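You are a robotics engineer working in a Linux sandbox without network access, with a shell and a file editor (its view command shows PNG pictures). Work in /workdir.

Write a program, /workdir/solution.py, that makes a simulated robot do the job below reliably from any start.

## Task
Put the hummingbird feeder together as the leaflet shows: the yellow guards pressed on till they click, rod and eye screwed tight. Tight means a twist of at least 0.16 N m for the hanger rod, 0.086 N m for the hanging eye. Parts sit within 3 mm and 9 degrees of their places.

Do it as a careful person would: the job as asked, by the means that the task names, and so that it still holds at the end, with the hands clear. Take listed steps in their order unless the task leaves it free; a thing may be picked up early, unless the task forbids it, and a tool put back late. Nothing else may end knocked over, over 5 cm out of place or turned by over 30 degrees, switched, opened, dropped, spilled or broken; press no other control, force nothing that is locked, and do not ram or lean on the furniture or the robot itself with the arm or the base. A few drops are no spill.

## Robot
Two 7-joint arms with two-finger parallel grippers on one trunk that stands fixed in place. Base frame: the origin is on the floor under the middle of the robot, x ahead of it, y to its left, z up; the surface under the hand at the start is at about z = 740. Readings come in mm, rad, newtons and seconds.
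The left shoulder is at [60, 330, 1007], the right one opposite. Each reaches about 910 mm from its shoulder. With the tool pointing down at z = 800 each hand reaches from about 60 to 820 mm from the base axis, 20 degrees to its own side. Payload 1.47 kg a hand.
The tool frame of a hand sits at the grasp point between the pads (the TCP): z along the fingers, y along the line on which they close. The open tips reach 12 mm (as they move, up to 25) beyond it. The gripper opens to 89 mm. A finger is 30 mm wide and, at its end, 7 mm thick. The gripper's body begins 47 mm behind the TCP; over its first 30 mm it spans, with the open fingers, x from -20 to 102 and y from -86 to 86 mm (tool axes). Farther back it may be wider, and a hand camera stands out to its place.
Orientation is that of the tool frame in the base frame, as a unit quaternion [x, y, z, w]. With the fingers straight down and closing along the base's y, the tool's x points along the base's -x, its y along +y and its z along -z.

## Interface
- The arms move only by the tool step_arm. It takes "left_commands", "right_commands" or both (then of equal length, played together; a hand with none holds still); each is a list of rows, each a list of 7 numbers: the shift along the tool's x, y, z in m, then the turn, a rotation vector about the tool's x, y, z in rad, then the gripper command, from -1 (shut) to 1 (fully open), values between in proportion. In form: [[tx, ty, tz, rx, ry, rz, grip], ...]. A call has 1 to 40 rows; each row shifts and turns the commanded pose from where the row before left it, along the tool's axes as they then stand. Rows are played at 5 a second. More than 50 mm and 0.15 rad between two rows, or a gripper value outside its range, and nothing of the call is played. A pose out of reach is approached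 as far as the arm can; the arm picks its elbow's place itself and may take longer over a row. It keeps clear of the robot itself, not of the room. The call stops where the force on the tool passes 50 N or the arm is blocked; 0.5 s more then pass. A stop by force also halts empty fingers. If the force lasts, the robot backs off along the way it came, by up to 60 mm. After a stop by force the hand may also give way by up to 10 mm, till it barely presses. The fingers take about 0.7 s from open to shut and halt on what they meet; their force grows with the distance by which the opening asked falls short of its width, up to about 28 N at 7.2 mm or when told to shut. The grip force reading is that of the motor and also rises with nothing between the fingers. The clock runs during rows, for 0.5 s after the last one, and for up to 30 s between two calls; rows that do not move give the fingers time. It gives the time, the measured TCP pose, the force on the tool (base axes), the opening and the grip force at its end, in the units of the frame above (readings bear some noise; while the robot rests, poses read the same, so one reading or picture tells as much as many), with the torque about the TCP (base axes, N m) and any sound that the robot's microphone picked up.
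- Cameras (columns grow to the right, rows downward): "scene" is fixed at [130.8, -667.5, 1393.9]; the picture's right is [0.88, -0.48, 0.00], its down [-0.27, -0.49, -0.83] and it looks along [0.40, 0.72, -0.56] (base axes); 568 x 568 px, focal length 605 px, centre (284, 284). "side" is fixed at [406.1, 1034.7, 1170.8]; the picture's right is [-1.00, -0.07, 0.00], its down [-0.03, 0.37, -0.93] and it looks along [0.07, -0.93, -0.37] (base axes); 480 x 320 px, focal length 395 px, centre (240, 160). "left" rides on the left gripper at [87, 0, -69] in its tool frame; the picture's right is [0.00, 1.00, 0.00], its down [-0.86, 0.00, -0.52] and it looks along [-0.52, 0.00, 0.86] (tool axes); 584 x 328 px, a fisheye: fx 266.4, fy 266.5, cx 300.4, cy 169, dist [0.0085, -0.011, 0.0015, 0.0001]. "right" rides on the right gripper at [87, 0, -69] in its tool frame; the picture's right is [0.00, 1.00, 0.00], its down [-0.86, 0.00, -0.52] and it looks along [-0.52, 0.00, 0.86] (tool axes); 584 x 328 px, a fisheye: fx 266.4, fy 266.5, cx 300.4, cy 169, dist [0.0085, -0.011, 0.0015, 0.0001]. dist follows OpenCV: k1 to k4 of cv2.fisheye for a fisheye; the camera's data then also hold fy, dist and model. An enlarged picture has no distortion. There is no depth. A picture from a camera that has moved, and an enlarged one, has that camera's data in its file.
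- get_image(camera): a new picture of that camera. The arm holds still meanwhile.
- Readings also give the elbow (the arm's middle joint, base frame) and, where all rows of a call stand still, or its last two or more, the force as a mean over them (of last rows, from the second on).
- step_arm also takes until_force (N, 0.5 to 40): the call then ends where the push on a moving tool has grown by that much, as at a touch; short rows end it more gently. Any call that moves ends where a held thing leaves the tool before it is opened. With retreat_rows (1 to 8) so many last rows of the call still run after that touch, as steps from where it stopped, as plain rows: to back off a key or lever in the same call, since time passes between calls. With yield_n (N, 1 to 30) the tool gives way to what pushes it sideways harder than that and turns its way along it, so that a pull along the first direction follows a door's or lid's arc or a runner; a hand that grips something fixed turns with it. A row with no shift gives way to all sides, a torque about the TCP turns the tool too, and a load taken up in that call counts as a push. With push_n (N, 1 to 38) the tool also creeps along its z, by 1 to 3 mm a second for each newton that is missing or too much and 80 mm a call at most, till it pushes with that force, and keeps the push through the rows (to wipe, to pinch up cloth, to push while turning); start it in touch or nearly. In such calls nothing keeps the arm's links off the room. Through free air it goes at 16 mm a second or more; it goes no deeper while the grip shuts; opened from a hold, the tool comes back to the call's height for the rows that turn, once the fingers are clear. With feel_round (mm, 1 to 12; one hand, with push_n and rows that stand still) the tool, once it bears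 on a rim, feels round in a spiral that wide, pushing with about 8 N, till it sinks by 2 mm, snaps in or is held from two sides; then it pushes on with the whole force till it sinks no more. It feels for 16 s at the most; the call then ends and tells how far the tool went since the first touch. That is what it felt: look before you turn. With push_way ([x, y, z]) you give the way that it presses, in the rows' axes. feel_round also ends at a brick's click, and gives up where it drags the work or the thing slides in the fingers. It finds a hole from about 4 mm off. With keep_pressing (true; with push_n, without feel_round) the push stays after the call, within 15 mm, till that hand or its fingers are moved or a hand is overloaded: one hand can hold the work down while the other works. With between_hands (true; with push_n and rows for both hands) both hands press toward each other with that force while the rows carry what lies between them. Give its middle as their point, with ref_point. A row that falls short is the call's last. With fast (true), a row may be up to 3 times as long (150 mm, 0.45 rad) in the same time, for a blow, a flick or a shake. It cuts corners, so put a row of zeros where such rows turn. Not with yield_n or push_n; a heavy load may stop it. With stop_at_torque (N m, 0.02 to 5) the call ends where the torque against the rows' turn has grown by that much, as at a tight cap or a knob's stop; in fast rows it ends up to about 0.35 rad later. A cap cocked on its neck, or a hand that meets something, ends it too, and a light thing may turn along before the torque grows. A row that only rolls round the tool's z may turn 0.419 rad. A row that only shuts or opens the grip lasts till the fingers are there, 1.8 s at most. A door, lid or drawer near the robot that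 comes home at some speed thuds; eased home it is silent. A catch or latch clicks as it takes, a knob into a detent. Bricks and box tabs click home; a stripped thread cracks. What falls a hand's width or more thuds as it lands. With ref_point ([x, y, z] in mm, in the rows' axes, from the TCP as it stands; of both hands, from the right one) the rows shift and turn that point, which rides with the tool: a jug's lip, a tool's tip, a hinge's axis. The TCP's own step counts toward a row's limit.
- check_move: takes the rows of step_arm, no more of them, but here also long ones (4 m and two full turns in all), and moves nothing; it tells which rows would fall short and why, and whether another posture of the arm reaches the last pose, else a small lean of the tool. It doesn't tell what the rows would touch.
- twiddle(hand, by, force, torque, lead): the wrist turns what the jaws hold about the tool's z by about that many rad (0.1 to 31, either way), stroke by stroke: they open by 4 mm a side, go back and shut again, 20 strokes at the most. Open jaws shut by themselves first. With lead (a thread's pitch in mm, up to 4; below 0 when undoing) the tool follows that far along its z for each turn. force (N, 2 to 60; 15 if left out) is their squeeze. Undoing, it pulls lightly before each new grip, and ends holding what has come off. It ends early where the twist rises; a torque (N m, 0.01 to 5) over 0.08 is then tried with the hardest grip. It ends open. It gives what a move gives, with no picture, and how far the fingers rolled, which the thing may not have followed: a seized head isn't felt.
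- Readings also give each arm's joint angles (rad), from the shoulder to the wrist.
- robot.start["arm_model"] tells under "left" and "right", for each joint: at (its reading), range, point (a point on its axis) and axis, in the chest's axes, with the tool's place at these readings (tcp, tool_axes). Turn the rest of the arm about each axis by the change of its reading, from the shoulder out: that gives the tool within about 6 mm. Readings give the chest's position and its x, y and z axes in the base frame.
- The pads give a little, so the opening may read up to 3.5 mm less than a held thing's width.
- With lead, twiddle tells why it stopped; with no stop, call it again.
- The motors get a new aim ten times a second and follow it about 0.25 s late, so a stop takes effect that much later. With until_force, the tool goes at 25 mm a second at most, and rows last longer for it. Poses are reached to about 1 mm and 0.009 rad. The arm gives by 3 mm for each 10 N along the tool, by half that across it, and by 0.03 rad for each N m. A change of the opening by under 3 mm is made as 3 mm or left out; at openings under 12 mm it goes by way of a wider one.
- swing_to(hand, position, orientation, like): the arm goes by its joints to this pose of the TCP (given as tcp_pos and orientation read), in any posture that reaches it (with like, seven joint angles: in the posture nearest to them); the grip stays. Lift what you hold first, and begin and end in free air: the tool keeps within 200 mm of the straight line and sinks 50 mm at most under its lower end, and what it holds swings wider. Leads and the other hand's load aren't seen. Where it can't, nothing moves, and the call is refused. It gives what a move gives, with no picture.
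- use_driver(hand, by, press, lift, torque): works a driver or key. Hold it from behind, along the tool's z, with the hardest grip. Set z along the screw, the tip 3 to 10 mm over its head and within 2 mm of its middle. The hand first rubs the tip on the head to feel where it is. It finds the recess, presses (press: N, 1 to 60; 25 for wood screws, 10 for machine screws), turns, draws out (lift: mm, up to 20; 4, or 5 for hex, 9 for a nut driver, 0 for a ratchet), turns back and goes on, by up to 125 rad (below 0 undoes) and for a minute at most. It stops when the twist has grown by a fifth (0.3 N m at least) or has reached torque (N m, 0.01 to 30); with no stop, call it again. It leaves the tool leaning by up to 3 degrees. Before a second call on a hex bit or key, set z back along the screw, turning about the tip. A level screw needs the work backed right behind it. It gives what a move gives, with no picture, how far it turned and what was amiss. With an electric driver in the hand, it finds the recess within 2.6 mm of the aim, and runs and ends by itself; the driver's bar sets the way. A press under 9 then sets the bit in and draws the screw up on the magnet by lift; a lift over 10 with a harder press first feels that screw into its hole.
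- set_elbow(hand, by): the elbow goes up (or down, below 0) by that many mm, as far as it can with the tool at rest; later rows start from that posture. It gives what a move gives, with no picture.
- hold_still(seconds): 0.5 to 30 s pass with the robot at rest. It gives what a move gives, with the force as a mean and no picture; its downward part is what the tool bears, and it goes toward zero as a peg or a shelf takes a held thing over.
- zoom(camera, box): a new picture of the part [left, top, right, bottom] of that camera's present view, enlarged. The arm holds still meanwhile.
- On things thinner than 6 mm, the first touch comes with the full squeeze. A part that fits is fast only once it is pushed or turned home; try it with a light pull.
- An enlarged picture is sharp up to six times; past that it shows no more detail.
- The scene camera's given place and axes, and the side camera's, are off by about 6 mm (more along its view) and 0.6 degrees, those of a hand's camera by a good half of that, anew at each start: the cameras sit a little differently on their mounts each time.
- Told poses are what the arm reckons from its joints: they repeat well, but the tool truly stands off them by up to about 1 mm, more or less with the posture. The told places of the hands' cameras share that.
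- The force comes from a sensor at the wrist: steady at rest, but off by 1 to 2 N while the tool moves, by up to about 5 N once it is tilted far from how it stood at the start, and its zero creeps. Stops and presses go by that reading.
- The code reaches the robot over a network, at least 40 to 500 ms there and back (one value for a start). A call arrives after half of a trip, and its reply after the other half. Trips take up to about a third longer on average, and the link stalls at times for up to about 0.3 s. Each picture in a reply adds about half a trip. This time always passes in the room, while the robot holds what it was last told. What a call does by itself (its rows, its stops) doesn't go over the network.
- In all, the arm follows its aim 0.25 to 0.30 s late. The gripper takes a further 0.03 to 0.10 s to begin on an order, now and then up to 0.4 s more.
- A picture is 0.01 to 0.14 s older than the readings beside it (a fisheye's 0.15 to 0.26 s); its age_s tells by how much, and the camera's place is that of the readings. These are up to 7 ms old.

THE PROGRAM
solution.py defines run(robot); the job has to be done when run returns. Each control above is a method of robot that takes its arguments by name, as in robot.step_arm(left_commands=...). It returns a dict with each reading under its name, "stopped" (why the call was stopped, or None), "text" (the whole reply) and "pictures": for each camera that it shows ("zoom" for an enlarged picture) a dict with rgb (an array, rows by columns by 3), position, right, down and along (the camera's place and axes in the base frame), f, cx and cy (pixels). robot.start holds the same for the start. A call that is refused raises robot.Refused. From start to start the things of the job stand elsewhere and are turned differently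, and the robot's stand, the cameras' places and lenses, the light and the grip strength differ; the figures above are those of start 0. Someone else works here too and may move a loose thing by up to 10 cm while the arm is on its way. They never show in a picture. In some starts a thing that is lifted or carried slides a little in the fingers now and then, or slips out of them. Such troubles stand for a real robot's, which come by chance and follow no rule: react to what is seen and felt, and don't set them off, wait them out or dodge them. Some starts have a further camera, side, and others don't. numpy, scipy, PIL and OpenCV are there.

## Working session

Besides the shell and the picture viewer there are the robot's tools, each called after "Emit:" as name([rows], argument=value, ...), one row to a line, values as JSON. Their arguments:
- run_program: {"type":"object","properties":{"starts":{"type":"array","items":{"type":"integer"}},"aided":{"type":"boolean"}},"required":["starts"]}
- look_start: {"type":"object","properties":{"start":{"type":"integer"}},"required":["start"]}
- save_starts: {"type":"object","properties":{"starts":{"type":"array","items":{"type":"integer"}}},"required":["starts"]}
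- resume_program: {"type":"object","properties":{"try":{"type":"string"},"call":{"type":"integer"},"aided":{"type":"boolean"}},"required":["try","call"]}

Start 0 reads:
time_s: 0.0
left_tcp_pos: [384.1, 258.7, 1055.5]
left_orientation: [0.0, 1.0, 0.0, 0.0]
left_contact_force: [0.0, 0.0, 0.0]
left_moment: [0.0, 0.0, 0.0]
left_gripper_width: 88.8
left_gripper_force: 0.0
left_joint angles: [0.885, -0.595, -0.503, 2.25, -0.276, 1.433, -2.644]
left_elbow: [0.1, 443.0, 1276.0]
right_tcp_pos: [390.5, -34.3, 1072.0]
right_orientation: [0.001, 1.0, 0.0, -0.001]
right_contact_force: [0.0, 0.0, 0.0]
right_moment: [0.0, 0.0, 0.0]
right_gripper_width: 88.8
right_gripper_force: 0.0
right_joint angles: [0.663, -0.122, 0.061, 1.874, 0.009, 1.389, -2.417]
right_elbow: [71.1, -316.8, 1304.2]
chest position: [-0.1, 0.2, 1007.1]
chest axes: [[1.0, 0.0, 0.0], [0.0, 1.0, 0.0], [0.0, 0.0, 1.0]]
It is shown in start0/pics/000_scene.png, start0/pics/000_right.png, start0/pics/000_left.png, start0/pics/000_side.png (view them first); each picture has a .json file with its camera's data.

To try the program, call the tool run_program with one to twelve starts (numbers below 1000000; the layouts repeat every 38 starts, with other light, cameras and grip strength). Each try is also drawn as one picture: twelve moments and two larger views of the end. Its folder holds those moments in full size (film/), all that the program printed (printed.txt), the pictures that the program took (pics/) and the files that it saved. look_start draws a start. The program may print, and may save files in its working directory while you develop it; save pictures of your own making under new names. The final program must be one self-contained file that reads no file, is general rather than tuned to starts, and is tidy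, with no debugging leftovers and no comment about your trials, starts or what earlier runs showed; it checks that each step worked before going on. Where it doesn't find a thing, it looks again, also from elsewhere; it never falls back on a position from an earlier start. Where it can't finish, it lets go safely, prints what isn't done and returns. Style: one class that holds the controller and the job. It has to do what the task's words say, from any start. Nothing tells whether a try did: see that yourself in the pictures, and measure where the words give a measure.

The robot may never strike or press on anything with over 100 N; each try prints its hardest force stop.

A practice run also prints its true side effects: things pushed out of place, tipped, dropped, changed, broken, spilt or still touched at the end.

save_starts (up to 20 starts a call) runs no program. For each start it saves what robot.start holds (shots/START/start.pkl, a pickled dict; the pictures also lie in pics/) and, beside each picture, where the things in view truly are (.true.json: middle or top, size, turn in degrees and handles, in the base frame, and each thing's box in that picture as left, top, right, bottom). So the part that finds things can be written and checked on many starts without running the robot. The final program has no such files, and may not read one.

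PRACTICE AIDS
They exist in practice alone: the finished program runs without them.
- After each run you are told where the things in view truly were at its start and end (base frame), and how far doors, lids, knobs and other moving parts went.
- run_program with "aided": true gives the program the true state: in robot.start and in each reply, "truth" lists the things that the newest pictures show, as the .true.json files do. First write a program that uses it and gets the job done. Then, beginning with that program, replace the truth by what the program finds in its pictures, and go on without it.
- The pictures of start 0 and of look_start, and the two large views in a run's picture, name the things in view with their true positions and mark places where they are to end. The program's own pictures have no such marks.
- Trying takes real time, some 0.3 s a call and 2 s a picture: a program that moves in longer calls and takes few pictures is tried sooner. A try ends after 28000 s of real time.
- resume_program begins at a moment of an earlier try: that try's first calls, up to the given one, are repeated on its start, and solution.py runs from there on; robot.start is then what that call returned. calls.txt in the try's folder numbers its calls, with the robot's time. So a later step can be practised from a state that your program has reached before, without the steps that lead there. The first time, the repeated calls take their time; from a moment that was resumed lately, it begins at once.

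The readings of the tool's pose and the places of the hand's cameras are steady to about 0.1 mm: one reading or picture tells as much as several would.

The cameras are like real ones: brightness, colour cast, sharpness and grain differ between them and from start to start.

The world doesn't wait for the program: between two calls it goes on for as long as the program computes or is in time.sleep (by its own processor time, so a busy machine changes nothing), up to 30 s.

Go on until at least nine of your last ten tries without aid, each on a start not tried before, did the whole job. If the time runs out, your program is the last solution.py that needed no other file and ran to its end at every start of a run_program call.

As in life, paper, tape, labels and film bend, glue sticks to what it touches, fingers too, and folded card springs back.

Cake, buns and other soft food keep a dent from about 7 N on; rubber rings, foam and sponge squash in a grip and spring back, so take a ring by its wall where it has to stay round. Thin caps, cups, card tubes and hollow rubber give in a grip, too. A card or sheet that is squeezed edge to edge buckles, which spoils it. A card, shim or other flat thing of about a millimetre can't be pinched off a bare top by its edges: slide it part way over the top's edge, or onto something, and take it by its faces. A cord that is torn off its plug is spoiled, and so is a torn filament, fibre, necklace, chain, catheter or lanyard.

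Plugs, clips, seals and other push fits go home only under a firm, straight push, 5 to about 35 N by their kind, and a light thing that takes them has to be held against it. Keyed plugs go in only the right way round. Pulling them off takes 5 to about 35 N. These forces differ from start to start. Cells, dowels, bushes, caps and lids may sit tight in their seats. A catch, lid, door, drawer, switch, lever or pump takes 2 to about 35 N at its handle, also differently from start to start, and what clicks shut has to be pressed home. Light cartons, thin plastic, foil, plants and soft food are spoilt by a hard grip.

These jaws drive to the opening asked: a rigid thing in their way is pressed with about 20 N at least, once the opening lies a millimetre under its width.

```bash
cd /workdir; ls -laR . | head -50; cat start0/pics/*.json; nproc; free -g
```

```text
.:
total 16
drwxr-xr-x  4 agent agent 4096 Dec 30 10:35 .
drwxr-xr-x 22 root  root  4096 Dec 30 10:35 ..
drwxr-xr-x  2 agent agent 4096 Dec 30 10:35 pics
drwxr-xr-x  3 agent agent 4096 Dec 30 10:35 start0

./pics:
total 8
drwxr-xr-x 2 agent agent 4096 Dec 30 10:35 .
drwxr-xr-x 4 agent agent 4096 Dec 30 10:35 ..

./start0:
total 12
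drwxr-xr-x 3 agent agent 4096 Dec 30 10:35 .
drwxr-xr-x 4 agent agent 4096 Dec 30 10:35 ..
drwxr-xr-x 2 agent agent 4096 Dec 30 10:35 pics

./start0/pics:
total 1380
drwxr-xr-x 2 agent agent   4096 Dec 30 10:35 .
drwxr-xr-x 3 agent agent   4096 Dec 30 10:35 ..
-rw-r--r-- 1 agent agent    266 Jan  1  1970 000_left.json
-rw-r--r-- 1 agent agent 293916 Jan  1  1970 000_left.png
-rw-r--r-- 1 agent agent    268 Jan  1  1970 000_right.json
-rw-r--r-- 1 agent agent 300524 Jan  1  1970 000_right.png
-rw-r--r-- 1 agent agent    196 Jan  1  1970 000_scene.json
-rw-r--r-- 1 agent agent 530726 Jan  1  1970 000_scene.png
-rw-r--r-- 1 agent agent    197 Jan  1  1970 000_side.json
-rw-r--r-- 1 agent agent 257200 Jan  1  1970 000_side.png
{"position": [298.0, 258.3, 1124.4], "right": [-0.0008, 1.0, -0.0005], "down": [0.8558, 0.0009, 0.5172], "along": [0.5172, -0.0, -0.8558], "f": 266.4, "cx": 300.4, "cy": 169.0, "fy": 266.5, "dist": [0.0085, -0.011, 0.0015, 0.0001], "model": "fisheye", "age_s": 0.22}{"position": [303.7, -35.6, 1140.5], "right": [0.0014, 1.0, 0.0002], "down": [0.8565, -0.0013, 0.5161], "along": [0.5161, -0.0005, -0.8565], "f": 266.4, "cx": 300.4, "cy": 169.0, "fy": 266.5, "dist": [0.0085, -0.011, 0.0015, 0.0001], "model": "fisheye", "age_s": 0.18}{"position": [130.8, -667.5, 1393.9], "right": [0.8766, -0.4812, 0.0], "down": [-0.2712, -0.4941, -0.826], "along": [0.3975, 0.7241, -0.5637], "f": 605.0, "cx": 284.0, "cy": 284.0, "age_s": 0.048}{"position": [406.1, 1034.7, 1170.8], "right": [-0.9972, -0.075, 0.0], "down": [-0.0276, 0.3669, -0.9299], "along": [0.0698, -0.9272, -0.3679], "f": 394.7, "cx": 240.0, "cy": 160.0, "age_s": 0.091}2
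               total        used        free      shared  buff/cache   available
Mem:               3           0           3           0           0           3
Swap:              0           0           0
```

View /workdir/start0/pics/000_scene.png

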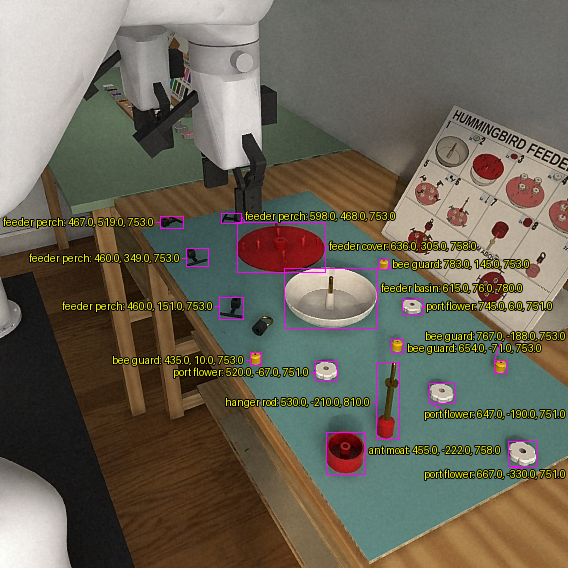

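View /workdir/start0/pics/000_right.png

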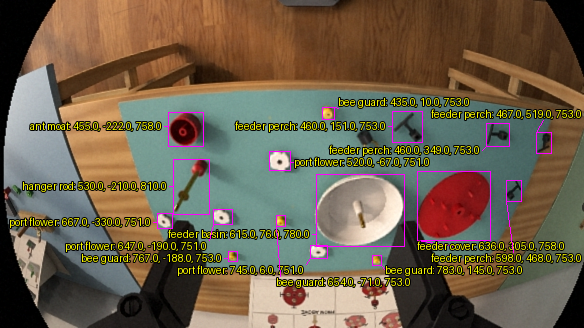

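View /workdir/start0/pics/000_left.png

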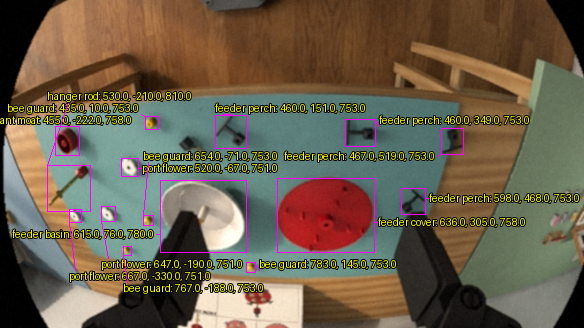

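View /workdir/start0/pics/000_side.png

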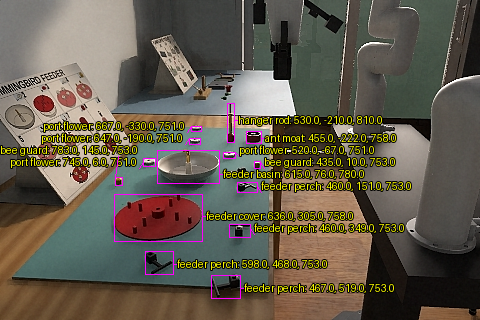

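Emit:
save_starts(starts=[0,1,2,3,4,5,6,7,8,9,10,11,12,13,14,15,16,17,18,19])

```text
shots/0: start.pkl, pics/000_scene.true.json, pics/000_right.true.json, pics/000_left.true.json, pics/000_side.true.json
shots/1: start.pkl, pics/000_scene.true.json, pics/000_right.true.json, pics/000_left.true.json, pics/000_side.true.json
shots/2: start.pkl, pics/000_scene.true.json, pics/000_right.true.json, pics/000_left.true.json, pics/000_side.true.json
shots/3: start.pkl, pics/000_scene.true.json, pics/000_right.true.json, pics/000_left.true.json, pics/000_side.true.json
shots/4: start.pkl, pics/000_scene.true.json, pics/000_right.true.json, pics/000_left.true.json, pics/000_side.true.json
shots/5: start.pkl, pics/000_scene.true.json, pics/000_right.true.json, pics/000_left.true.json, pics/000_side.true.json
shots/6: start.pkl, pics/000_scene.true.json, pics/000_right.true.json, pics/000_left.true.json, pics/000_side.true.json
shots/7: start.pkl, pics/000_scene.true.json, pics/000_right.true.json, pics/000_left.true.json, pics/000_side.true.json
shots/8: start.pkl, pics/000_scene.true.json, pics/000_right.true.json, pics/000_left.true.json, pics/000_side.true.json
shots/9: start.pkl, pics/000_scene.true.json, pics/000_right.true.json, pics/000_left.true.json, pics/000_side.true.json
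shots/10: start.pkl, pics/000_scene.true.json, pics/000_right.true.json, pics/000_left.true.json, pics/000_side.true.json
shots/11: start.pkl, pics/000_scene.true.json, pics/000_right.true.json, pics/000_left.true.json, pics/000_side.true.json
shots/12: start.pkl, pics/000_scene.true.json, pics/000_right.true.json, pics/000_left.true.json, pics/000_side.true.json
shots/13: start.pkl, pics/000_scene.true.json, pics/000_right.true.json, pics/000_left.true.json, pics/000_side.true.json
shots/14: start.pkl, pics/000_scene.true.json, pics/000_right.true.json, pics/000_left.true.json, pics/000_side.true.json
shots/15: start.pkl, pics/000_scene.true.json, pics/000_right.true.json, pics/000_left.true.json, pics/000_side.true.json
shots/16: start.pkl, pics/000_scene.true.json, pics/000_right.true.json, pics/000_left.true.json, pics/000_side.true.json
shots/17: start.pkl, pics/000_scene.true.json, pics/000_right.true.json, pics/000_left.true.json, pics/000_side.true.json
shots/18: start.pkl, pics/000_scene.true.json, pics/000_right.true.json, pics/000_left.true.json, pics/000_side.true.json
shots/19: start.pkl, pics/000_scene.true.json, pics/000_right.true.json, pics/000_left.true.json, pics/000_side.true.json
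```

```bash
cd /workdir; ls; ls shots shots/0 shots/0/*; python3 -c "import cv2,scipy,numpy,sys;print(cv2.__version__,scipy.__version__,numpy.__version__,sys.version)"; pip list 2>/dev/null | head -50
```

```text
pics
shots
start0
shots/0/start.pkl

shots:
0
1
10
11
12
13
14
15
16
17
18
19
2
3
4
5
6
7
8
9

shots/0:
pics
start.pkl

shots/0/pics:
000_left.json
000_left.png
000_left.true.json
000_right.json
000_right.png
000_right.true.json
000_scene.json
000_scene.png
000_scene.true.json
000_side.json
000_side.png
000_side.true.json
4.12.0 1.16.1 2.3.5 3.13.15 (main, Aug  5 2026, 12:25:43) [GCC 15.3.0]
```

Emit:
save_starts(starts=[20,21,22,23,24,25,26,27,28,29,30,31,32,33,34,35,36,37])

```text
shots/20: start.pkl, pics/000_scene.true.json, pics/000_right.true.json, pics/000_left.true.json, pics/000_side.true.json
shots/21: start.pkl, pics/000_scene.true.json, pics/000_right.true.json, pics/000_left.true.json, pics/000_side.true.json
shots/22: start.pkl, pics/000_scene.true.json, pics/000_right.true.json, pics/000_left.true.json, pics/000_side.true.json
shots/23: start.pkl, pics/000_scene.true.json, pics/000_right.true.json, pics/000_left.true.json, pics/000_side.true.json
shots/24: start.pkl, pics/000_scene.true.json, pics/000_right.true.json, pics/000_left.true.json, pics/000_side.true.json
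shots/25: start.pkl, pics/000_scene.true.json, pics/000_right.true.json, pics/000_left.true.json, pics/000_side.true.json
shots/26: start.pkl, pics/000_scene.true.json, pics/000_right.true.json, pics/000_left.true.json, pics/000_side.true.json
shots/27: start.pkl, pics/000_scene.true.json, pics/000_right.true.json, pics/000_left.true.json, pics/000_side.true.json
shots/28: start.pkl, pics/000_scene.true.json, pics/000_right.true.json, pics/000_left.true.json, pics/000_side.true.json
shots/29: start.pkl, pics/000_scene.true.json, pics/000_right.true.json, pics/000_left.true.json, pics/000_side.true.json
shots/30: start.pkl, pics/000_scene.true.json, pics/000_right.true.json, pics/000_left.true.json, pics/000_side.true.json
shots/31: start.pkl, pics/000_scene.true.json, pics/000_right.true.json, pics/000_left.true.json, pics/000_side.true.json
shots/32: start.pkl, pics/000_scene.true.json, pics/000_right.true.json, pics/000_left.true.json, pics/000_side.true.json
shots/33: start.pkl, pics/000_scene.true.json, pics/000_right.true.json, pics/000_left.true.json, pics/000_side.true.json
shots/34: start.pkl, pics/000_scene.true.json, pics/000_right.true.json, pics/000_left.true.json, pics/000_side.true.json
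shots/35: start.pkl, pics/000_scene.true.json, pics/000_right.true.json, pics/000_left.true.json, pics/000_side.true.json
shots/36: start.pkl, pics/000_scene.true.json, pics/000_right.true.json, pics/000_left.true.json, pics/000_side.true.json
shots/37: start.pkl, pics/000_scene.true.json, pics/000_right.true.json, pics/000_left.true.json, pics/000_side.true.json
```

```bash
cd /workdir; cat shots/0/pics/000_scene.true.json; echo; python3 -c "
import pickle
s=pickle.load(open('shots/0/start.pkl','rb'))
for k,v in s.items():
    if k=='pictures':
        for c,p in v.items(): print(c,{a:(b if a!='rgb' else b.shape) for a,b in p.items()})
    else: print(k,repr(v))
"
```

```text
{"time_s": 0.0, "things": [{"name": "feeder basin", "centre": [615.0, 76.0, 780.0], "size": [164.0, 164.0, 68.0], "yaw": 96.0, "tilt": 0, "foot_top_z": [746.0, 814.0], "box": [284, 268, 377, 328]}, {"name": "feeder cover", "centre": [636.0, 305.0, 758.0], "size": [184.0, 184.0, 24.0], "yaw": 159.0, "tilt": 0, "foot_top_z": [746.0, 769.0], "box": [237, 222, 325, 272]}, {"name": "port flower", "centre": [520.0, -67.0, 751.0], "size": [35.0, 35.0, 10.0], "yaw": -20.0, "tilt": 0, "foot_top_z": [746.0, 756.0], "box": [315, 361, 337, 380]}, {"name": "feeder perch", "centre": [467.0, 519.0, 753.0], "size": [42.0, 44.0, 15.0], "yaw": 20.0, "tilt": 0, "foot_top_z": [746.0, 761.0], "box": [160, 216, 183, 228]}, {"name": "port flower", "centre": [647.0, -190.0, 751.0], "size": [35.0, 35.0, 10.0], "yaw": -33.0, "tilt": 0, "foot_top_z": [746.0, 756.0], "box": [429, 383, 454, 403]}, {"name": "feeder perch", "centre": [460.0, 151.0, 753.0], "size": [42.0, 44.0, 15.0], "yaw": -132.0, "tilt": 0, "foot_top_z": [746.0, 761.0], "box": [219, 297, 243, 319]}, {"name": "port flower", "centre": [745.0, 6.0, 751.0], "size":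 [35.0, 35.0, 10.0], "yaw": -46.0, "tilt": 0, "foot_top_z": [746.0, 756.0], "box": [402, 299, 422, 314]}, {"name": "feeder perch", "centre": [460.0, 349.0, 753.0], "size": [42.0, 44.0, 15.0], "yaw": -88.0, "tilt": 0, "foot_top_z": [746.0, 761.0], "box": [186, 248, 208, 266]}, {"name": "port flower", "centre": [667.0, -330.0, 751.0], "size": [35.0, 35.0, 10.0], "yaw": -156.0, "tilt": 0, "foot_top_z": [746.0, 756.0], "box": [508, 441, 536, 466]}, {"name": "feeder perch", "centre": [598.0, 468.0, 753.0], "size": [42.0, 44.0, 15.0], "yaw": 142.0, "tilt": 0, "foot_top_z": [746.0, 761.0], "box": [221, 213, 241, 223]}, {"name": "ant moat", "centre": [455.0, -222.0, 758.0], "size": [50.0, 50.0, 24.0], "yaw": -100.0, "tilt": 0, "foot_top_z": [746.0, 770.0], "box": [326, 432, 365, 474]}, {"name": "bee guard", "centre": [783.0, 145.0, 753.0], "size": [17.0, 17.0, 14.0], "yaw": 19.0, "tilt": 0, "foot_top_z": [746.0, 760.0], "box": [379, 259, 388, 269]}, {"name": "bee guard", "centre": [435.0, 10.0, 753.0], "size": [17.0, 17.0, 14.0], "yaw": -48.0, "tilt": 0, "foot_top_z": [746.0, 760.0], "box": [250, 352, 261, 365]}, {"name": "bee guard", "centre": [654.0, -71.0, 753.0], "size": [17.0, 17.0, 14.0], "yaw": 92.0, "tilt": 0, "foot_top_z": [746.0, 760.0], "box": [391, 339, 403, 352]}, {"name": "bee guard", "centre": [767.0, -188.0, 753.0], "size": [17.0, 17.0, 14.0], "yaw": 157.0, "tilt": 0, "foot_top_z": [746.0, 760.0], "box": [494, 360, 506, 373]}, {"name": "hanger rod", "centre": [530.0, -210.0, 810.0], "size": [24.0, 24.0, 129.0], "yaw": 0.0, "tilt": 0, "foot_top_z": [746.0, 875.0], "box": [376, 362, 399, 439]}]}
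stopped None
text 'time_s: 0.0\nleft_tcp_pos: [384.1, 258.7, 1055.5]\nleft_orientation: [0.0, 1.0, 0.0, 0.0]\nleft_contact_force: [0.0, 0.0, 0.0]\nleft_moment: [0.0, 0.0, 0.0]\nleft_gripper_width: 88.8\nleft_gripper_force: 0.0\nleft_joint angles: [0.885, -0.595, -0.503, 2.25, -0.276, 1.433, -2.644]\nleft_elbow: [0.1, 443.0, 1276.0]\nright_tcp_pos: [390.5, -34.3, 1072.0]\nright_orientation: [0.001, 1.0, 0.0, -0.001]\nright_contact_force: [0.0, 0.0, 0.0]\nright_moment: [0.0, 0.0, 0.0]\nright_gripper_width: 88.8\nright_gripper_force: 0.0\nright_joint angles: [0.663, -0.122, 0.061, 1.874, 0.009, 1.389, -2.417]\nright_elbow: [71.1, -316.8, 1304.2]\nchest position: [-0.1, 0.2, 1007.1]\nchest axes: [[1.0, 0.0, 0.0], [0.0, 1.0, 0.0], [0.0, 0.0, 1.0]]'
time_s 0.0
left_tcp_pos [384.1, 258.7, 1055.5]
left_orientation [0.0, 1.0, 0.0, 0.0]
left_contact_force [0.0, 0.0, 0.0]
left_moment [0.0, 0.0, 0.0]
left_gripper_width 88.8
left_gripper_force 0.0
left_joint angles [0.885, -0.595, -0.503, 2.25, -0.276, 1.433, -2.644]
left_elbow [0.1, 443.0, 1276.0]
right_tcp_pos [390.5, -34.3, 1072.0]
right_orientation [0.001, 1.0, 0.0, -0.001]
right_contact_force [0.0, 0.0, 0.0]
right_moment [0.0, 0.0, 0.0]
right_gripper_width 88.8
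right_gripper_force 0.0
right_joint angles [0.663, -0.122, 0.061, 1.874, 0.009, 1.389, -2.417]
right_elbow [71.1, -316.8, 1304.2]
chest position [-0.1, 0.2, 1007.1]
chest axes [[1.0, 0.0, 0.0], [0.0, 1.0, 0.0], [0.0, 0.0, 1.0]]
scene {'position': array([ 130.8, -667.5, 1393.9]), 'right': array([ 0.8766, -0.4812,  0.    ]), 'down': array([-0.2712, -0.4941, -0.826 ]), 'along': array([ 0.3975,  0.7241, -0.5637]), 'f': 605.0, 'cx': 284.0, 'cy': 284.0, 'age_s': 0.048, 'rgb': (568, 568, 3)}
right {'position': array([ 303.7,  -35.6, 1140.5]), 'right': array([1.4e-03, 1.0e+00, 2.0e-04]), 'down': array([ 0.8565, -0.0013,  0.5161]), 'along': array([ 5.161e-01, -5.000e-04, -8.565e-01]), 'f': 266.4, 'cx': 300.4, 'cy': 169.0, 'fy': 266.5, 'dist': array([ 0.0085, -0.011 ,  0.0015,  0.0001]), 'model': 'fisheye', 'age_s': 0.18, 'rgb': (328, 584, 3)}
left {'position': array([ 298. ,  258.3, 1124.4]), 'right': array([-8.e-04,  1.e+00, -5.e-04]), 'down': array([0.8558, 0.0009, 0.5172]), 'along': array([ 0.5172, -0.    , -0.8558]), 'f': 266.4, 'cx': 300.4, 'cy': 169.0, 'fy': 266.5, 'dist': array([ 0.0085, -0.011 ,  0.0015,  0.0001]), 'model': 'fisheye', 'age_s': 0.22, 'rgb': (328, 584, 3)}
side {'position': array([ 406.1, 1034.7, 1170.8]), 'right': array([-0.9972, -0.075 ,  0.    ]), 'down': array([-0.0276,  0.3669, -0.9299]), 'along': array([ 0.0698, -0.9272, -0.3679]), 'f': 394.7, 'cx': 240.0, 'cy': 160.0, 'age_s': 0.091, 'rgb': (320, 480, 3)}
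arm_model {'left': {'at': [0.88575, -0.59428, -0.50196, 2.24903, -0.27559, 1.43239, -2.64348], 'range': [[-3.05433, 3.05433], [-2.02458, 2.05949], [-3.05433, 3.05433], [-0.05236, 3.15905], [-3.05433, 3.05433], [-1.65806, 3.10669], [-3.05433, 3.05433]], 'point': [[60.0, 330.0, 0.0], [60.0, 330.0, 0.0], [-43.8, 457.0, 242.8], [-0.1, 443.5, 268.5], [317.0, 295.1, 295.3], [317.0, 295.1, 295.3], [383.8, 258.8, 198.3]], 'axis': [[0.0, 0.0, -1.0], [0.7743, 0.6328, 0.0], [0.3543, -0.4336, -0.8285], [0.4266, 0.8634, -0.2694], [-0.8703, 0.4729, 0.1376], [0.4775, 0.8786, 0.0002], [-0.0004, 0.0, 1.0]], 'slides': [False, False, False, False, False, False, False], 'tcp': [383.9, 258.8, 48.5], 'tool_axes': [[-1.0, -0.0004, -0.0004], [-0.0004, 1.0, 0.0], [0.0004, 0.0, -1.0]]}, 'right': {'at': [0.66375, -0.12217, 0.06109, 1.87396, 0.00855, 1.38998, -2.41711], 'range': [[-3.05433, 3.05433], [-2.02458, 2.05949], [-3.05433, 3.05433], [-0.05236, 3.15905], [-3.05433, 3.05433], [-1.65806, 3.10669], [-3.05433, 3.05433]], 'point': [[60.0, -330.0, 0.0], [60.0, -330.0, 0.0], [31.9, -352.0, 290.8], [70.9, -317.4, 297.2], [333.5, -84.8, 311.7], [333.5, -84.8, 311.7], [390.4, -34.5, 214.7]], 'axis': [[0.0, 0.0, 1.0], [-0.6161, 0.7876, 0.0], [-0.096, -0.0751, 0.9925], [-0.6627, 0.7489, -0.0074], [0.7375, 0.6508, -0.1803], [-0.6615, 0.7499, 0.001], [-0.001, 0.0005, -1.0]], 'slides': [False, False, False, False, False, False, False], 'tcp': [390.3, -34.4, 64.9], 'tool_axes': [[-1.0, 0.0016, 0.001], [0.0016, 1.0, 0.0005], [-0.001, 0.0005, -1.0]]}}
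```

```bash
cd /workdir; cat > truths.py <<'E'
import json,glob,pickle
def truth(s):
    out={}
    for f in sorted(glob.glob(f'shots/{s}/pics/*.true.json')):
        for t in json.load(open(f))['things']:
            out[(t['name'],tuple(t['centre']))]=t
    return list(out.values())
if __name__=='__main__':
    for s in range(38):
        T=truth(s)
        st=pickle.load(open(f'shots/{s}/start.pkl','rb'))
        print(s,len(T),list(st['pictures']),st['left_tcp_pos'],st['right_tcp_pos'])
        for n in sorted(set(t['name'] for t in T)):
            print('   ',n,[t['size'] for t in T if t['name']==n][0],[t['foot_top_z'] for t in T if t['name']==n][0],[(int(t['centre'][0]),int(t['centre'][1]),int(t['yaw']),t['tilt']) for t in T if t['name']==n])
E
python3 truths.py | head -150
cat > solution.py <<'E'
def run(robot):
    r=robot.zoom(camera='scene',box=[380,95,568,335])
    print(r['text'])
    for b in ([430,105,520,195],[480,130,568,220],[400,160,490,250],[460,190,568,298],[380,200,470,290],[440,240,540,340]):
        robot.zoom(camera='scene',box=b)
    robot.zoom(camera='side',box=[0,55,130,185])
    for b in ([230,200,330,300],[280,250,380,350],[200,280,300,380],[320,350,450,480]):
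        robot.zoom(camera='scene',box=b)
E
```

```text
0 16 ['scene', 'right', 'left', 'side'] [384.1, 258.7, 1055.5] [390.5, -34.3, 1072.0]
    ant moat [50.0, 50.0, 24.0] [746.0, 770.0] [(455, -222, -100, 0)]
    bee guard [17.0, 17.0, 14.0] [746.0, 760.0] [(783, 145, 19, 0), (435, 10, -48, 0), (654, -71, 92, 0), (767, -188, 157, 0)]
    feeder basin [164.0, 164.0, 68.0] [746.0, 814.0] [(615, 76, 96, 0)]
    feeder cover [184.0, 184.0, 24.0] [746.0, 769.0] [(636, 305, 159, 0)]
    feeder perch [42.0, 44.0, 15.0] [746.0, 761.0] [(467, 519, 20, 0), (460, 151, -132, 0), (460, 349, -88, 0), (598, 468, 142, 0)]
    hanger rod [24.0, 24.0, 129.0] [746.0, 875.0] [(530, -210, 0, 0)]
    port flower [35.0, 35.0, 10.0] [746.0, 756.0] [(520, -67, -20, 0), (647, -190, -33, 0), (745, 6, -46, 0), (667, -330, -156, 0)]
1 16 ['scene', 'right', 'left', 'side'] [485.4, 222.9, 1000.9] [416.5, -201.4, 1053.4]
    ant moat [50.0, 50.0, 24.0] [746.0, 770.0] [(453, 46, -161, 0)]
    bee guard [17.0, 17.0, 14.0] [746.0, 760.0] [(467, -254, 57, 0), (530, -308, -156, 0), (569, -265, -50, 0), (682, -431, 170, 86)]
    feeder basin [164.0, 164.0, 68.0] [746.0, 814.0] [(652, 23, -91, 0)]
    feeder cover [184.0, 184.0, 24.0] [746.0, 769.0] [(668, 253, -35, 0)]
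    feeder perch [42.0, 44.0, 15.0] [746.0, 761.0] [(453, 429, -158, 0), (473, 310, -143, 0), (560, 426, 97, 0), (478, -39, -156, 0)]
    hanger rod [24.0, 24.0, 129.0] [746.0, 875.0] [(524, -266, -1, 0)]
    port flower [35.0, 35.0, 10.0] [746.0, 756.0] [(803, -192, -142, 0), (411, -192, 118, 0), (625, -113, 12, 0), (642, -316, 154, 0)]
2 16 ['scene', 'right', 'left', 'side'] [452.4, 96.9, 1003.8] [375.4, -270.3, 1067.5]
    ant moat [50.0, 50.0, 24.0] [746.0, 770.0] [(683, -441, 93, 0)]
    bee guard [17.0, 17.0, 14.0] [746.0, 760.0] [(511, -241, -135, 0), (844, -337, 159, 0), (552, -115, 125, 0), (626, -284, 69, 0)]
    feeder basin [164.0, 164.0, 68.0] [746.0, 814.0] [(720, -62, 94, 0)]
    feeder cover [184.0, 184.0, 24.0] [746.0, 769.0] [(734, 211, 30, 0)]
    feeder perch [42.0, 44.0, 15.0] [746.0, 761.0] [(550, 245, -96, 0), (548, 152, -148, 0), (448, 75, -71, 0), (479, 180, -16, 0)]
    hanger rod [24.0, 24.0, 129.0] [746.0, 875.0] [(570, -334, 0, 0)]
    port flower [35.0, 35.0, 10.0] [746.0, 756.0] [(536, -45, 72, 0), (586, -417, 146, 0), (665, -373, -117, 0), (791, -413, -102, 0)]
3 16 ['scene', 'right', 'left', 'side'] [461.2, 44.2, 1009.4] [346.4, -307.0, 1100.5]
    ant moat [50.0, 50.0, 24.0] [746.0, 770.0] [(443, -201, -103, 0)]
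    bee guard [17.0, 17.0, 14.0] [746.0, 760.0] [(692, -525, -91, 0), (578, -367, 11, 0), (583, -430, 106, 0), (660, -501, 88, 0)]
    feeder basin [164.0, 164.0, 68.0] [746.0, 814.0] [(598, -168, 168, 0)]
    feeder cover [184.0, 184.0, 24.0] [746.0, 769.0] [(713, 113, 88, 0)]
    feeder perch [42.0, 44.0, 15.0] [746.0, 761.0] [(564, 179, -47, 0), (521, -8, -163, 0), (427, -12, 161, 0), (428, -82, -38, 0)]
    hanger rod [24.0, 24.0, 129.0] [746.0, 875.0] [(523, -378, -1, 0)]
    port flower [35.0, 35.0, 10.0] [746.0, 756.0] [(458, -274, 1, 0), (756, -517, 152, 0), (610, -480, -132, 0), (685, -303, 140, 0)]
4 16 ['scene', 'right', 'left', 'side'] [440.8, 141.1, 1044.6] [490.2, -294.7, 997.5]
    ant moat [50.0, 50.0, 24.0] [746.0, 770.0] [(372, -225, -17, 0)]
    bee guard [17.0, 17.0, 14.0] [746.0, 760.0] [(368, -101, 78, 0), (722, 11, -29, 0), (526, -233, 8, 0), (728, -183, 165, 0)]
    feeder basin [164.0, 164.0, 68.0] [746.0, 814.0] [(604, -60, -90, 0)]
    feeder cover [184.0, 184.0, 24.0] [746.0, 769.0] [(609, 165, -70, 0)]
    feeder perch [42.0, 44.0, 15.0] [746.0, 761.0] [(534, 362, -19, 0), (402, 208, -66, 0), (396, 348, -113, 0), (363, 97, 27, 0)]
    hanger rod [24.0, 24.0, 129.0] [746.0, 875.0] [(480, -350, 0, 0)]
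    port flower [35.0, 35.0, 10.0] [746.0, 756.0] [(482, -159, -138, 0), (434, -94, 11, 0), (539, -373, 22, 0), (700, -432, -29, 0)]
5 16 ['scene', 'right', 'left', 'side'] [460.3, 48.5, 1006.3] [445.0, -363.5, 1050.9]
    ant moat [50.0, 50.0, 24.0] [746.0, 770.0] [(790, -497, -171, 0)]
    bee guard [17.0, 17.0, 14.0] [746.0, 760.0] [(411, -21, 20, 0), (705, -569, 178, 88), (584, -396, 166, 0), (649, -476, -18, 0)]
    feeder basin [164.0, 164.0, 68.0] [746.0, 814.0] [(737, -135, 178, 0)]
    feeder cover [184.0, 184.0, 24.0] [746.0, 769.0] [(691, 115, -12, 0)]
    feeder perch [42.0, 44.0, 15.0] [746.0, 761.0] [(541, 293, 141, 0), (469, 291, -147, 0), (600, -59, -134, 0), (564, -281, 168, 0)]
    hanger rod [24.0, 24.0, 129.0] [746.0, 875.0] [(530, -410, 0, 0)]
    port flower [35.0, 35.0, 10.0] [746.0, 756.0] [(427, -156, -52, 0), (427, -233, 36, 0), (506, -212, -69, 0), (601, -524, 11, 0)]
6 16 ['scene', 'right', 'left', 'side'] [426.7, 179.3, 1027.8] [435.0, -159.1, 1053.6]
    ant moat [50.0, 50.0, 24.0] [746.0, 770.0] [(413, 80, -174, 0)]
    bee guard [17.0, 17.0, 14.0] [746.0, 760.0] [(399, -183, 168, 0), (739, -22, -115, 0), (361, -37, 53, 0), (388, 27, 85, 0)]
    feeder basin [164.0, 164.0, 68.0] [746.0, 814.0] [(605, 80, -90, 0)]
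    feeder cover [184.0, 184.0, 24.0] [746.0, 769.0] [(628, 382, 154, 0)]
    feeder perch [42.0, 44.0, 15.0] [746.0, 761.0] [(443, 159, 44, 0), (424, 346, -1, 0), (362, 196, 62, 0), (443, 524, 28, 11)]
    hanger rod [24.0, 24.0, 129.0] [746.0, 875.0] [(480, -210, 0, 0)]
    port flower [35.0, 35.0, 10.0] [746.0, 756.0] [(725, -133, -55, 0), (624, -230, 167, 0), (503, -261, -116, 0), (542, -70, -36, 0)]
7 16 ['scene', 'right', 'left', 'side'] [384.5, 75.6, 1086.2] [419.7, -194.7, 1065.2]
    ant moat [50.0, 50.0, 24.0] [746.0, 770.0] [(413, -222, 179, 0)]
    bee guard [17.0, 17.0, 14.0] [746.0, 760.0] [(556, -353, -11, 0), (382, -342, -24, 0), (466, -365, 37, 0), (648, -108, -38, 0)]
    feeder basin [164.0, 164.0, 68.0] [746.0, 814.0] [(401, -89, -80, 0)]
    feeder cover [184.0, 184.0, 24.0] [746.0, 769.0] [(631, 121, 91, 0)]
    feeder perch [42.0, 44.0, 15.0] [746.0, 761.0] [(355, 413, 84, 0), (428, 201, -16, 0), (357, 89, 59, 0), (321, 241, -176, 0)]
    hanger rod [24.0, 24.0, 129.0] [746.0, 875.0] [(426, -273, 0, 0)]
    port flower [35.0, 35.0, 10.0] [746.0, 756.0] [(680, -352, -86, 0), (485, 81, -105, 0), (679, -203, -163, 0), (488, -318, -164, 0)]
8 16 ['scene', 'right', 'left', 'side'] [503.9, 104.4, 1003.4] [403.7, -226.3, 1068.0]
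    ant moat [50.0, 50.0, 24.0] [746.0, 770.0] [(714, -177, 143, 0)]
    bee guard [17.0, 17.0, 14.0] [746.0, 760.0] [(415, -61, 21, 0), (396, 93, 97, 0), (759, -96, 9, 0), (665, -310, 34, 0)]
    feeder basin [164.0, 164.0, 68.0] [746.0, 814.0] [(605, 30, -90, 0)]
    feeder cover [184.0, 184.0, 24.0] [746.0, 769.0] [(595, 251, 101, 0)]
    feeder perch [42.0, 44.0, 15.0] [746.0, 761.0] [(370, 156, -51, 0), (544, 429, -98, 0), (425, 332, -163, 0), (565, -110, -138, 0)]
    hanger rod [24.0, 24.0, 129.0] [746.0, 875.0] [(480, -260, 0, 0)]
    port flower [35.0, 35.0, 10.0] [746.0, 756.0] [(475, -15, 170, 0), (525, -239, -1, 0), (704, -362, 114, 0), (480, -321, 19, 0)]
9 16 ['scene', 'right', 'left', 'side'] [446.3, 121.9, 993.8] [368.3, -280.2, 1083.2]
    ant moat [50.0, 50.0, 24.0] [746.0, 770.0] [(681, -318, -67, 0)]
    bee guard [17.0, 17.0, 14.0] [746.0, 760.0] [(685, -115, 7, 0), (396, -318, -62, 0), (532, -427, 150, 0), (569, -272, -155, 0)]
    feeder basin [164.0, 164.0, 68.0] [746.0, 814.0] [(568, -110, 91, 0)]
    feeder cover [184.0, 184.0, 24.0] [746.0, 769.0] [(597, 175, -146, 0)]
    feeder perch [42.0, 44.0, 15.0] [738.0, 763.0] [(361, 382, 9, 10), (320, -15, 178, 0), (413, -93, -36, 0), (318, 187, -157, 0)]
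    hanger rod [24.0, 24.0, 129.0] [746.0, 875.0] [(430, -360, 0, 0)]
    port flower [35.0, 35.0, 10.0] [746.0, 756.0] [(581, -325, -16, 0), (341, -302, 53, 0), (415, -216, -74, 0), (402, -445, -125, 0)]
10 16 ['scene', 'right', 'left', 'side'] [385.6, 67.0, 1098.8] [389.2, -251.0, 1100.4]
    ant moat [50.0, 50.0, 24.0] [746.0, 770.0] [(475, -413, 81, 0)]
    bee guard [17.0, 17.0, 14.0] [746.0, 760.0] [(739, -153, 100, 0), (722, -324, -56, 0), (434, -50, 115, 0), (375, -235, -132, 0)]
    feeder basin [164.0, 164.0, 68.0] [746.0, 814.0] [(605, -20, -90, 0)]
    feeder cover [184.0, 184.0, 24.0] [746.0, 769.0] [(674, 214, -178, 0)]
    feeder perch [42.0, 44.0, 15.0] [746.0, 761.0] [(362, 99, 179, 0), (370, 261, -61, 0), (417, 183, -1, 0), (436, 28, -161, 0)]
    hanger rod [24.0, 24.0, 129.0] [746.0, 875.0] [(480, -310, 0, 0)]
    port flower [35.0, 35.0, 10.0] [746.0, 756.0] [(646, -441, -117, 0), (570, -272, -84, 0), (407, -279, 179, 0), (480, -263, -84, 0)]
11 16 ['scene', 'right', 'left', 'side'] [445.3, 125.9, 1058.4] [428.1, -175.4, 998.6]
    ant moat [50.0, 50.0, 24.0] [746.0, 770.0] [(736, -358, -71, 0)]
    bee guard [17.0, 17.0, 14.0] [746.0, 760.0] [(540, -18, -107, 0), (457, -208, 34, 0), (732, -500, -176, 0), (542, -331, 78, 0)]
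    feeder basin [164.0, 164.0, 68.0] [746.0, 814.0] [(760, -75, 77, 0)]
    feeder cover [184.0, 184.0, 24.0] [746.0, 769.0] [(676, 298, 4, 0)]
    feeder perch [42.0, 44.0, 15.0] [746.0, 761.0] [(525, 316, 123, 0), (604, -60, -57, 0), (462, -44, -177, 0), (506, 244, 9, 0)]
    hanger rod [24.0, 24.0, 129.0] [746.0, 875.0] [(580, -360, 0, 0)]
    port flower [35.0, 35.0, 10.0] [746.0, 756.0] [(699, -226, 80, 0), (647, -464, -119, 0), (523, -163, 111, 0), (848, -229, -139, 0)]
12 16 ['scene', 'right', 'left', 'side'] [452.0, 98.8, 1036.5] [382.9, -259.2, 1100.2]
    ant moat [50.0, 50.0, 24.0] [746.0, 770.0] [(408, -209, -112, 0)]
    bee guard [17.0, 17.0, 14.0] [746.0, 760.0] [(667, -301, -158, 0), (735, -402, -125, 0), (675, -150, -72, 0), (414, -294, -160, 0)]
    feeder basin [164.0, 164.0, 68.0] [746.0, 814.0] [(597, -32, -90, 0)]
    feeder cover [184.0, 184.0, 24.0] [746.0, 769.0] [(540, 228, -3, 0)]
    feeder perch [42.0, 44.0, 15.0] [746.0, 761.0] [(386, 326, 50, 0), (437, -73, -29, 0), (355, -11, 24, 0), (472, -2, 114, 0)]
    hanger rod [24.0, 24.0, 129.0] [746.0, 875.0] [(472, -322, 0, 0)]
    port flower [35.0, 35.0, 10.0] [746.0, 756.0] [(722, 9, -97, 0), (520, -169, -77, 0), (719, -222, -104, 0), (541, -392, -97, 0)]
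13 16 ['scene', 'right', 'left', 'side'] [445.2, 127.9, 1022.0] [440.4, -223.0, 1057.5]
    ant moat [50.0, 50.0, 24.0] [746.0, 770.0] [(540, -54, -164, 0)]
    bee guard [17.0, 17.0, 14.0] [746.0, 760.0] [(554, 42, 178, 0), (483, -38, -5, 0), (590, 6, 118, 0), (720, -484, -158, 0)]
    feeder basin [164.0, 164.0, 68.0] [746.0, 814.0] [(705, -70, -90, 0)]
    feeder cover [184.0, 184.0, 24.0] [746.0, 769.0] [(738, 254, 175, 0)]
    feeder perch [42.0, 44.0, 15.0] [746.0, 761.0] [(739, 65, -108, 0), (573, 357, -170, 0), (591, 145, -10, 0), (465, 50, 13, 0)]
    hanger rod [24.0, 24.0, 129.0] [746.0, 875.0] [(580, -360, 0, 0)]
    port flower [35.0, 35.0, 10.0] [746.0, 756.0] [(825, -217, 47, 0), (518, -133, -138, 0), (757, -262, -75, 0), (620, -473, 89, 0)]
14 16 ['scene', 'right', 'left', 'side'] [462.1, 27.8, 1052.5] [402.0, -420.2, 1055.0]
    ant moat [50.0, 50.0, 24.0] [746.0, 770.0] [(456, -124, 67, 0)]
    bee guard [17.0, 17.0, 14.0] [746.0, 760.0] [(365, -43, 142, 0), (611, -439, 60, 0), (608, -478, -113, 0), (582, -292, -33, 0)]
    feeder basin [164.0, 164.0, 68.0] [746.0, 814.0] [(660, -53, 28, 0)]
    feeder cover [184.0, 184.0, 24.0] [746.0, 769.0] [(639, 220, 134, 0)]
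    feeder perch [42.0, 44.0, 15.0] [746.0, 761.0] [(367, 164, 16, 0), (363, 244, -63, 0), (456, 46, 90, 0), (544, -237, -26, 0)]
    hanger rod [24.0, 24.0, 129.0] [746.0, 875.0] [(480, -360, 0, 0)]
    port flower [35.0, 35.0, 10.0] [746.0, 756.0] [(425, -439, -96, 0), (745, -248, -21, 0), (516, -432, 34, 0), (722, -365, 14, 0)]
15 16 ['scene', 'right', 'left', 'side'] [381.3, 92.9, 1084.3] [404.2, -225.8, 1033.5]
    ant moat [50.0, 50.0, 24.0] [746.0, 770.0] [(392, -160, 125, 0)]
    bee guard [17.0, 17.0, 14.0] [746.0, 760.0] [(399, 104, 128, 0), (472, -120, -81, 0), (718, 4, -178, 0), (621, -343, 54, 0)]
    feeder basin [164.0, 164.0, 68.0] [746.0, 814.0] [(570, 3, 178, 0)]
    feeder cover [184.0, 184.0, 24.0] [746.0, 769.0] [(652, 248, 89, 0)]
    feeder perch [42.0, 44.0, 15.0] [746.0, 761.0] [(413, 430, 137, 0), (509, 439, 61, 0), (710, 88, -149, 0), (425, 9, -18, 0)]
    hanger rod [24.0, 24.0, 129.0] [746.0, 875.0] [(480, -260, 0, 0)]
    port flower [35.0, 35.0, 10.0] [746.0, 756.0] [(750, -271, 145, 0), (523, -318, 137, 0), (645, -291, -175, 0), (699, -157, 51, 0)]
16 16 ['scene', 'right', 'left', 'side'] [434.3, 160.1, 1029.8] [438.3, -224.5, 1081.3]
    ant moat [50.0, 50.0, 24.0] [746.0, 770.0] [(690, -167, -37, 0)]
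    bee guard [17.0, 17.0, 14.0] [746.0, 760.0] [(418, -144, 128, 0), (793, -28, -137, 0), (509, -367, 60, 0), (437, -58, -40, 0)]
    feeder basin [164.0, 164.0, 68.0] [746.0, 814.0] [(598, -38, -90, 0)]
    feeder cover [184.0, 184.0, 24.0] [746.0, 769.0] [(703, 189, 107, 0)]
    feeder perch [42.0, 44.0, 15.0] [746.0, 761.0] [(542, 411, 45, 0), (401, 189, 60, 0), (473, 148, -21, 0), (464, -113, 178, 0)]
    hanger rod [24.0, 24.0, 129.0] [746.0, 875.0] [(525, -286, 0, 0)]
    port flower [35.0, 35.0, 10.0] [746.0, 756.0] [(595, -171, -121, 0), (721, -247, 48, 0), (682, -352, -24, 0), (785, -203, -103, 0)]
17 16 ['scene', 'right', 'left', 'side'] [462.8, -1.6, 1011.6] [375.2, -398.7, 1098.7]
    ant moat [50.0, 50.0, 24.0] [746.0, 770.0] [(446, -29, -118, 0)]
    bee guard [17.0, 17.0, 14.0] [746.0, 760.0] [(580, -448, 123, 0), (724, -321, 7, 0), (503, -418, -86, 0), (402, -220, -4, 0)]
    feeder basin [164.0, 164.0, 68.0] [746.0, 814.0] [(606, -79, -90, 0)]
    feeder cover [184.0, 184.0, 24.0] [746.0, 769.0] [(620, 181, 53, 0)]
    feeder perch [42.0, 44.0, 15.0] [746.0, 761.0] [(366, 153, -14, 0), (437, 261, -34, 0), (455, 349, -77, 0), (376, -144, 12, 0)]
    hanger rod [24.0, 24.0, 129.0] [746.0, 875.0] [(482, -369, 0, 0)]
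    port flower [35.0, 35.0, 10.0] [746.0, 756.0] [(562, -322, 148, 0), (575, -224, -167, 0), (660, -443, -125, 0), (435, -429, -153, 0)]
18 16 ['scene', 'right', 'left', 'side'] [434.7, 157.4, 995.7] [399.3, -234.1, 1074.5]
    ant moat [50.0, 50.0, 24.0] [746.0, 770.0] [(378, -94, -116, 0)]
    bee guard [17.0, 17.0, 14.0] [746.0, 760.0] [(403, -200, 165, 0), (498, -197, 177, 0), (443, -354, 138, 0), (352, -229, -116, 0)]
    feeder basin [164.0, 164.0, 68.0] [746.0, 814.0] [(555, -20, -90, 0)]
    feeder cover [184.0, 184.0, 24.0] [746.0, 769.0] [(575, 221, -152, 0)]
    feeder perch [42.0, 44.0, 15.0] [746.0, 761.0] [(478, 406, 39, 0), (365, 395, 134, 0), (422, -10, 31, 0), (682, -67, 140, 0)]Traceback (most recent call last):
  File "/workdir/truths.py", line 12, in <module>
    print(s,len(T),list(st['pictures']),st['left_tcp_pos'],st['right_tcp_pos'])
    ~~~~~^^^^^^^^^^^^^^^^^^^^^^^^^^^^^^^^^^^^^^^^^^^^^^^^^^^^^^^^^^^^^^^^^^^^^^
BrokenPipeError: [Errno 32] Broken pipe
```

Emit:
run_program(starts=[0], aided=true)

```text
start 0: the program ran to its end; ended at 2 s after 12 calls; force stops 0; side effects: none; picture: runs/003_start0/film.png
truly, at the start (base frame, mm): feeder basin middle [615.0, 76.0, 780.0], turned 96.0 degrees; feeder cover middle [636.0, 305.0, 758.0], turned 159.0 degrees; port flower middle [520.0, -67.0, 751.0], turned -20.0 degrees; feeder perch middle [467.0, 519.0, 753.0], turned 20.0 degrees; port flower middle [647.0, -190.0, 751.0], turned -33.0 degrees; feeder perch middle [460.0, 151.0, 753.0], turned -132.0 degrees; port flower middle [745.0, 6.0, 751.0], turned -46.0 degrees; feeder perch middle [460.0, 349.0, 753.0], turned -88.0 degrees; port flower middle [667.0, -330.0, 751.0], turned -156.0 degrees; feeder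 perch middle [598.0, 468.0, 753.0], turned 142.0 degrees; ant moat middle [455.0, -222.0, 758.0], turned -100.0 degrees; bee guard middle [783.0, 145.0, 753.0], turned 19.0 degrees; bee guard middle [435.0, 10.0, 753.0], turned -48.0 degrees; bee guard middle [654.0, -71.0, 753.0], turned 92.0 degrees; bee guard middle [767.0, -188.0, 753.0], turned 157.0 degrees; hanger rod middle [530.0, -210.0, 810.0], turned 0.0 degrees
truly, at the end (base frame, mm): feeder basin middle [615.0, 76.0, 780.0], turned 96.0 degrees; feeder cover middle [636.0, 305.0, 758.0], turned 159.0 degrees; port flower middle [520.0, -67.0, 751.0], turned -20.0 degrees; feeder perch middle [467.0, 519.0, 753.0], turned 20.0 degrees; port flower middle [647.0, -190.0, 751.0], turned -33.0 degrees; feeder perch middle [460.0, 151.0, 753.0], turned -132.0 degrees; port flower middle [745.0, 6.0, 751.0], turned -46.0 degrees; feeder perch middle [460.0, 349.0, 753.0], turned -88.0 degrees; port flower middle [667.0, -330.0, 751.0], turned -156.0 degrees; feeder perch middle [598.0, 468.0, 753.0], turned 142.0 degrees; ant moat middle [455.0, -222.0, 758.0], turned -100.0 degrees; bee guard middle [783.0, 145.0, 753.0], turned 19.0 degrees; bee guard middle [435.0, 10.0, 753.0], turned -48.0 degrees; bee guard middle [654.0, -71.0, 753.0], turned 92.0 degrees; bee guard middle [767.0, -188.0, 753.0], turned 157.0 degrees; hanger rod middle [530.0, -210.0, 810.0], turned 0.0 degrees
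2.37 times; it has an f, cx and cy of its own
```

```bash
cd /workdir; ls -R runs/003_start0 | head -70; cat runs/003_start0/calls.txt; cat > mont.py <<'E'
import sys,cv2,numpy as np
def mont(files,out,cols=3,w=None,labels=None):
    ims=[cv2.imread(f) if isinstance(f,str) else f for f in files]
    if w: ims=[cv2.resize(i,(w,int(i.shape[0]*w/i.shape[1])),interpolation=cv2.INTER_CUBIC if w>i.shape[1] else cv2.INTER_AREA) for i in ims]
    H=max(i.shape[0] for i in ims);W=max(i.shape[1] for i in ims)
    rows=(len(ims)+cols-1)//cols
    M=np.zeros((rows*H,cols*W,3),np.uint8)
    for k,i in enumerate(ims):
        i=i.copy()
        l=labels[k] if labels else (files[k].split('/')[-1][:-4] if isinstance(files[k],str) else str(k))
        cv2.putText(i,l,(3,12),0,0.4,(0,255,255),1)
        M[k//cols*H:k//cols*H+i.shape[0],k%cols*W:k%cols*W+i.shape[1]]=i
    cv2.imwrite(out,M)
if __name__=='__main__':
    mont(sys.argv[4:],sys.argv[1],int(sys.argv[2]),int(sys.argv[3]))
E
mkdir -p v
```

```text
runs/003_start0:
calls.txt
film
film.png
pics
printed.txt
solution.py

runs/003_start0/film:
00_0s.png
01_0s.png
02_0s.png
03_0s.png
04_0s.png
05_0s.png
06_2s.png
07_2s.png
08_2s.png
09_2s.png
10_2s.png
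11_2s.png

runs/003_start0/pics:
000_left.json
000_left.png
000_right.json
000_right.png
000_scene.json
000_scene.png
000_side.json
000_side.png
001_zoom.json
001_zoom.png
002_zoom.json
002_zoom.png
003_zoom.json
003_zoom.png
004_zoom.json
004_zoom.png
005_zoom.json
005_zoom.png
006_zoom.json
006_zoom.png
007_zoom.json
007_zoom.png
008_zoom.json
008_zoom.png
009_zoom.json
009_zoom.png
010_zoom.json
010_zoom.png
011_zoom.json
011_zoom.png
012_zoom.json
012_zoom.png
1 0.1 s zoom
2 0.3 s zoom
3 0.5 s zoom
4 0.7 s zoom
5 0.9 s zoom
6 1.1 s zoom
7 1.3 s zoom
8 1.5 s zoom
9 1.6 s zoom
10 1.9 s zoom
11 2.0 s zoom
12 2.2 s zoom
```

View /workdir/runs/003_start0/pics/001_zoom.png

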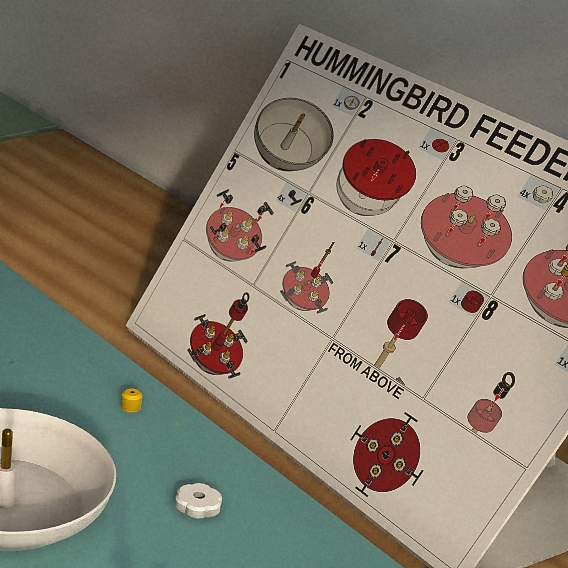

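```bash
cd /workdir; p=runs/003_start0/pics; python3 mont.py v/a.png 3 568 $p/00[2-7]_zoom.png;  python3 mont.py v/b.png 3 568 $p/00[89]_zoom.png $p/01*_zoom.png; cat $p/002_zoom.json
```

```text
{"position": [130.8, -667.5, 1393.9], "right": [0.8766, -0.4812, 0.0], "down": [-0.2712, -0.4941, -0.826], "along": [0.3975, 0.7241, -0.5637], "f": 3818.5, "cx": -921.4, "cy": 1129.7, "age_s": 0.082}
```

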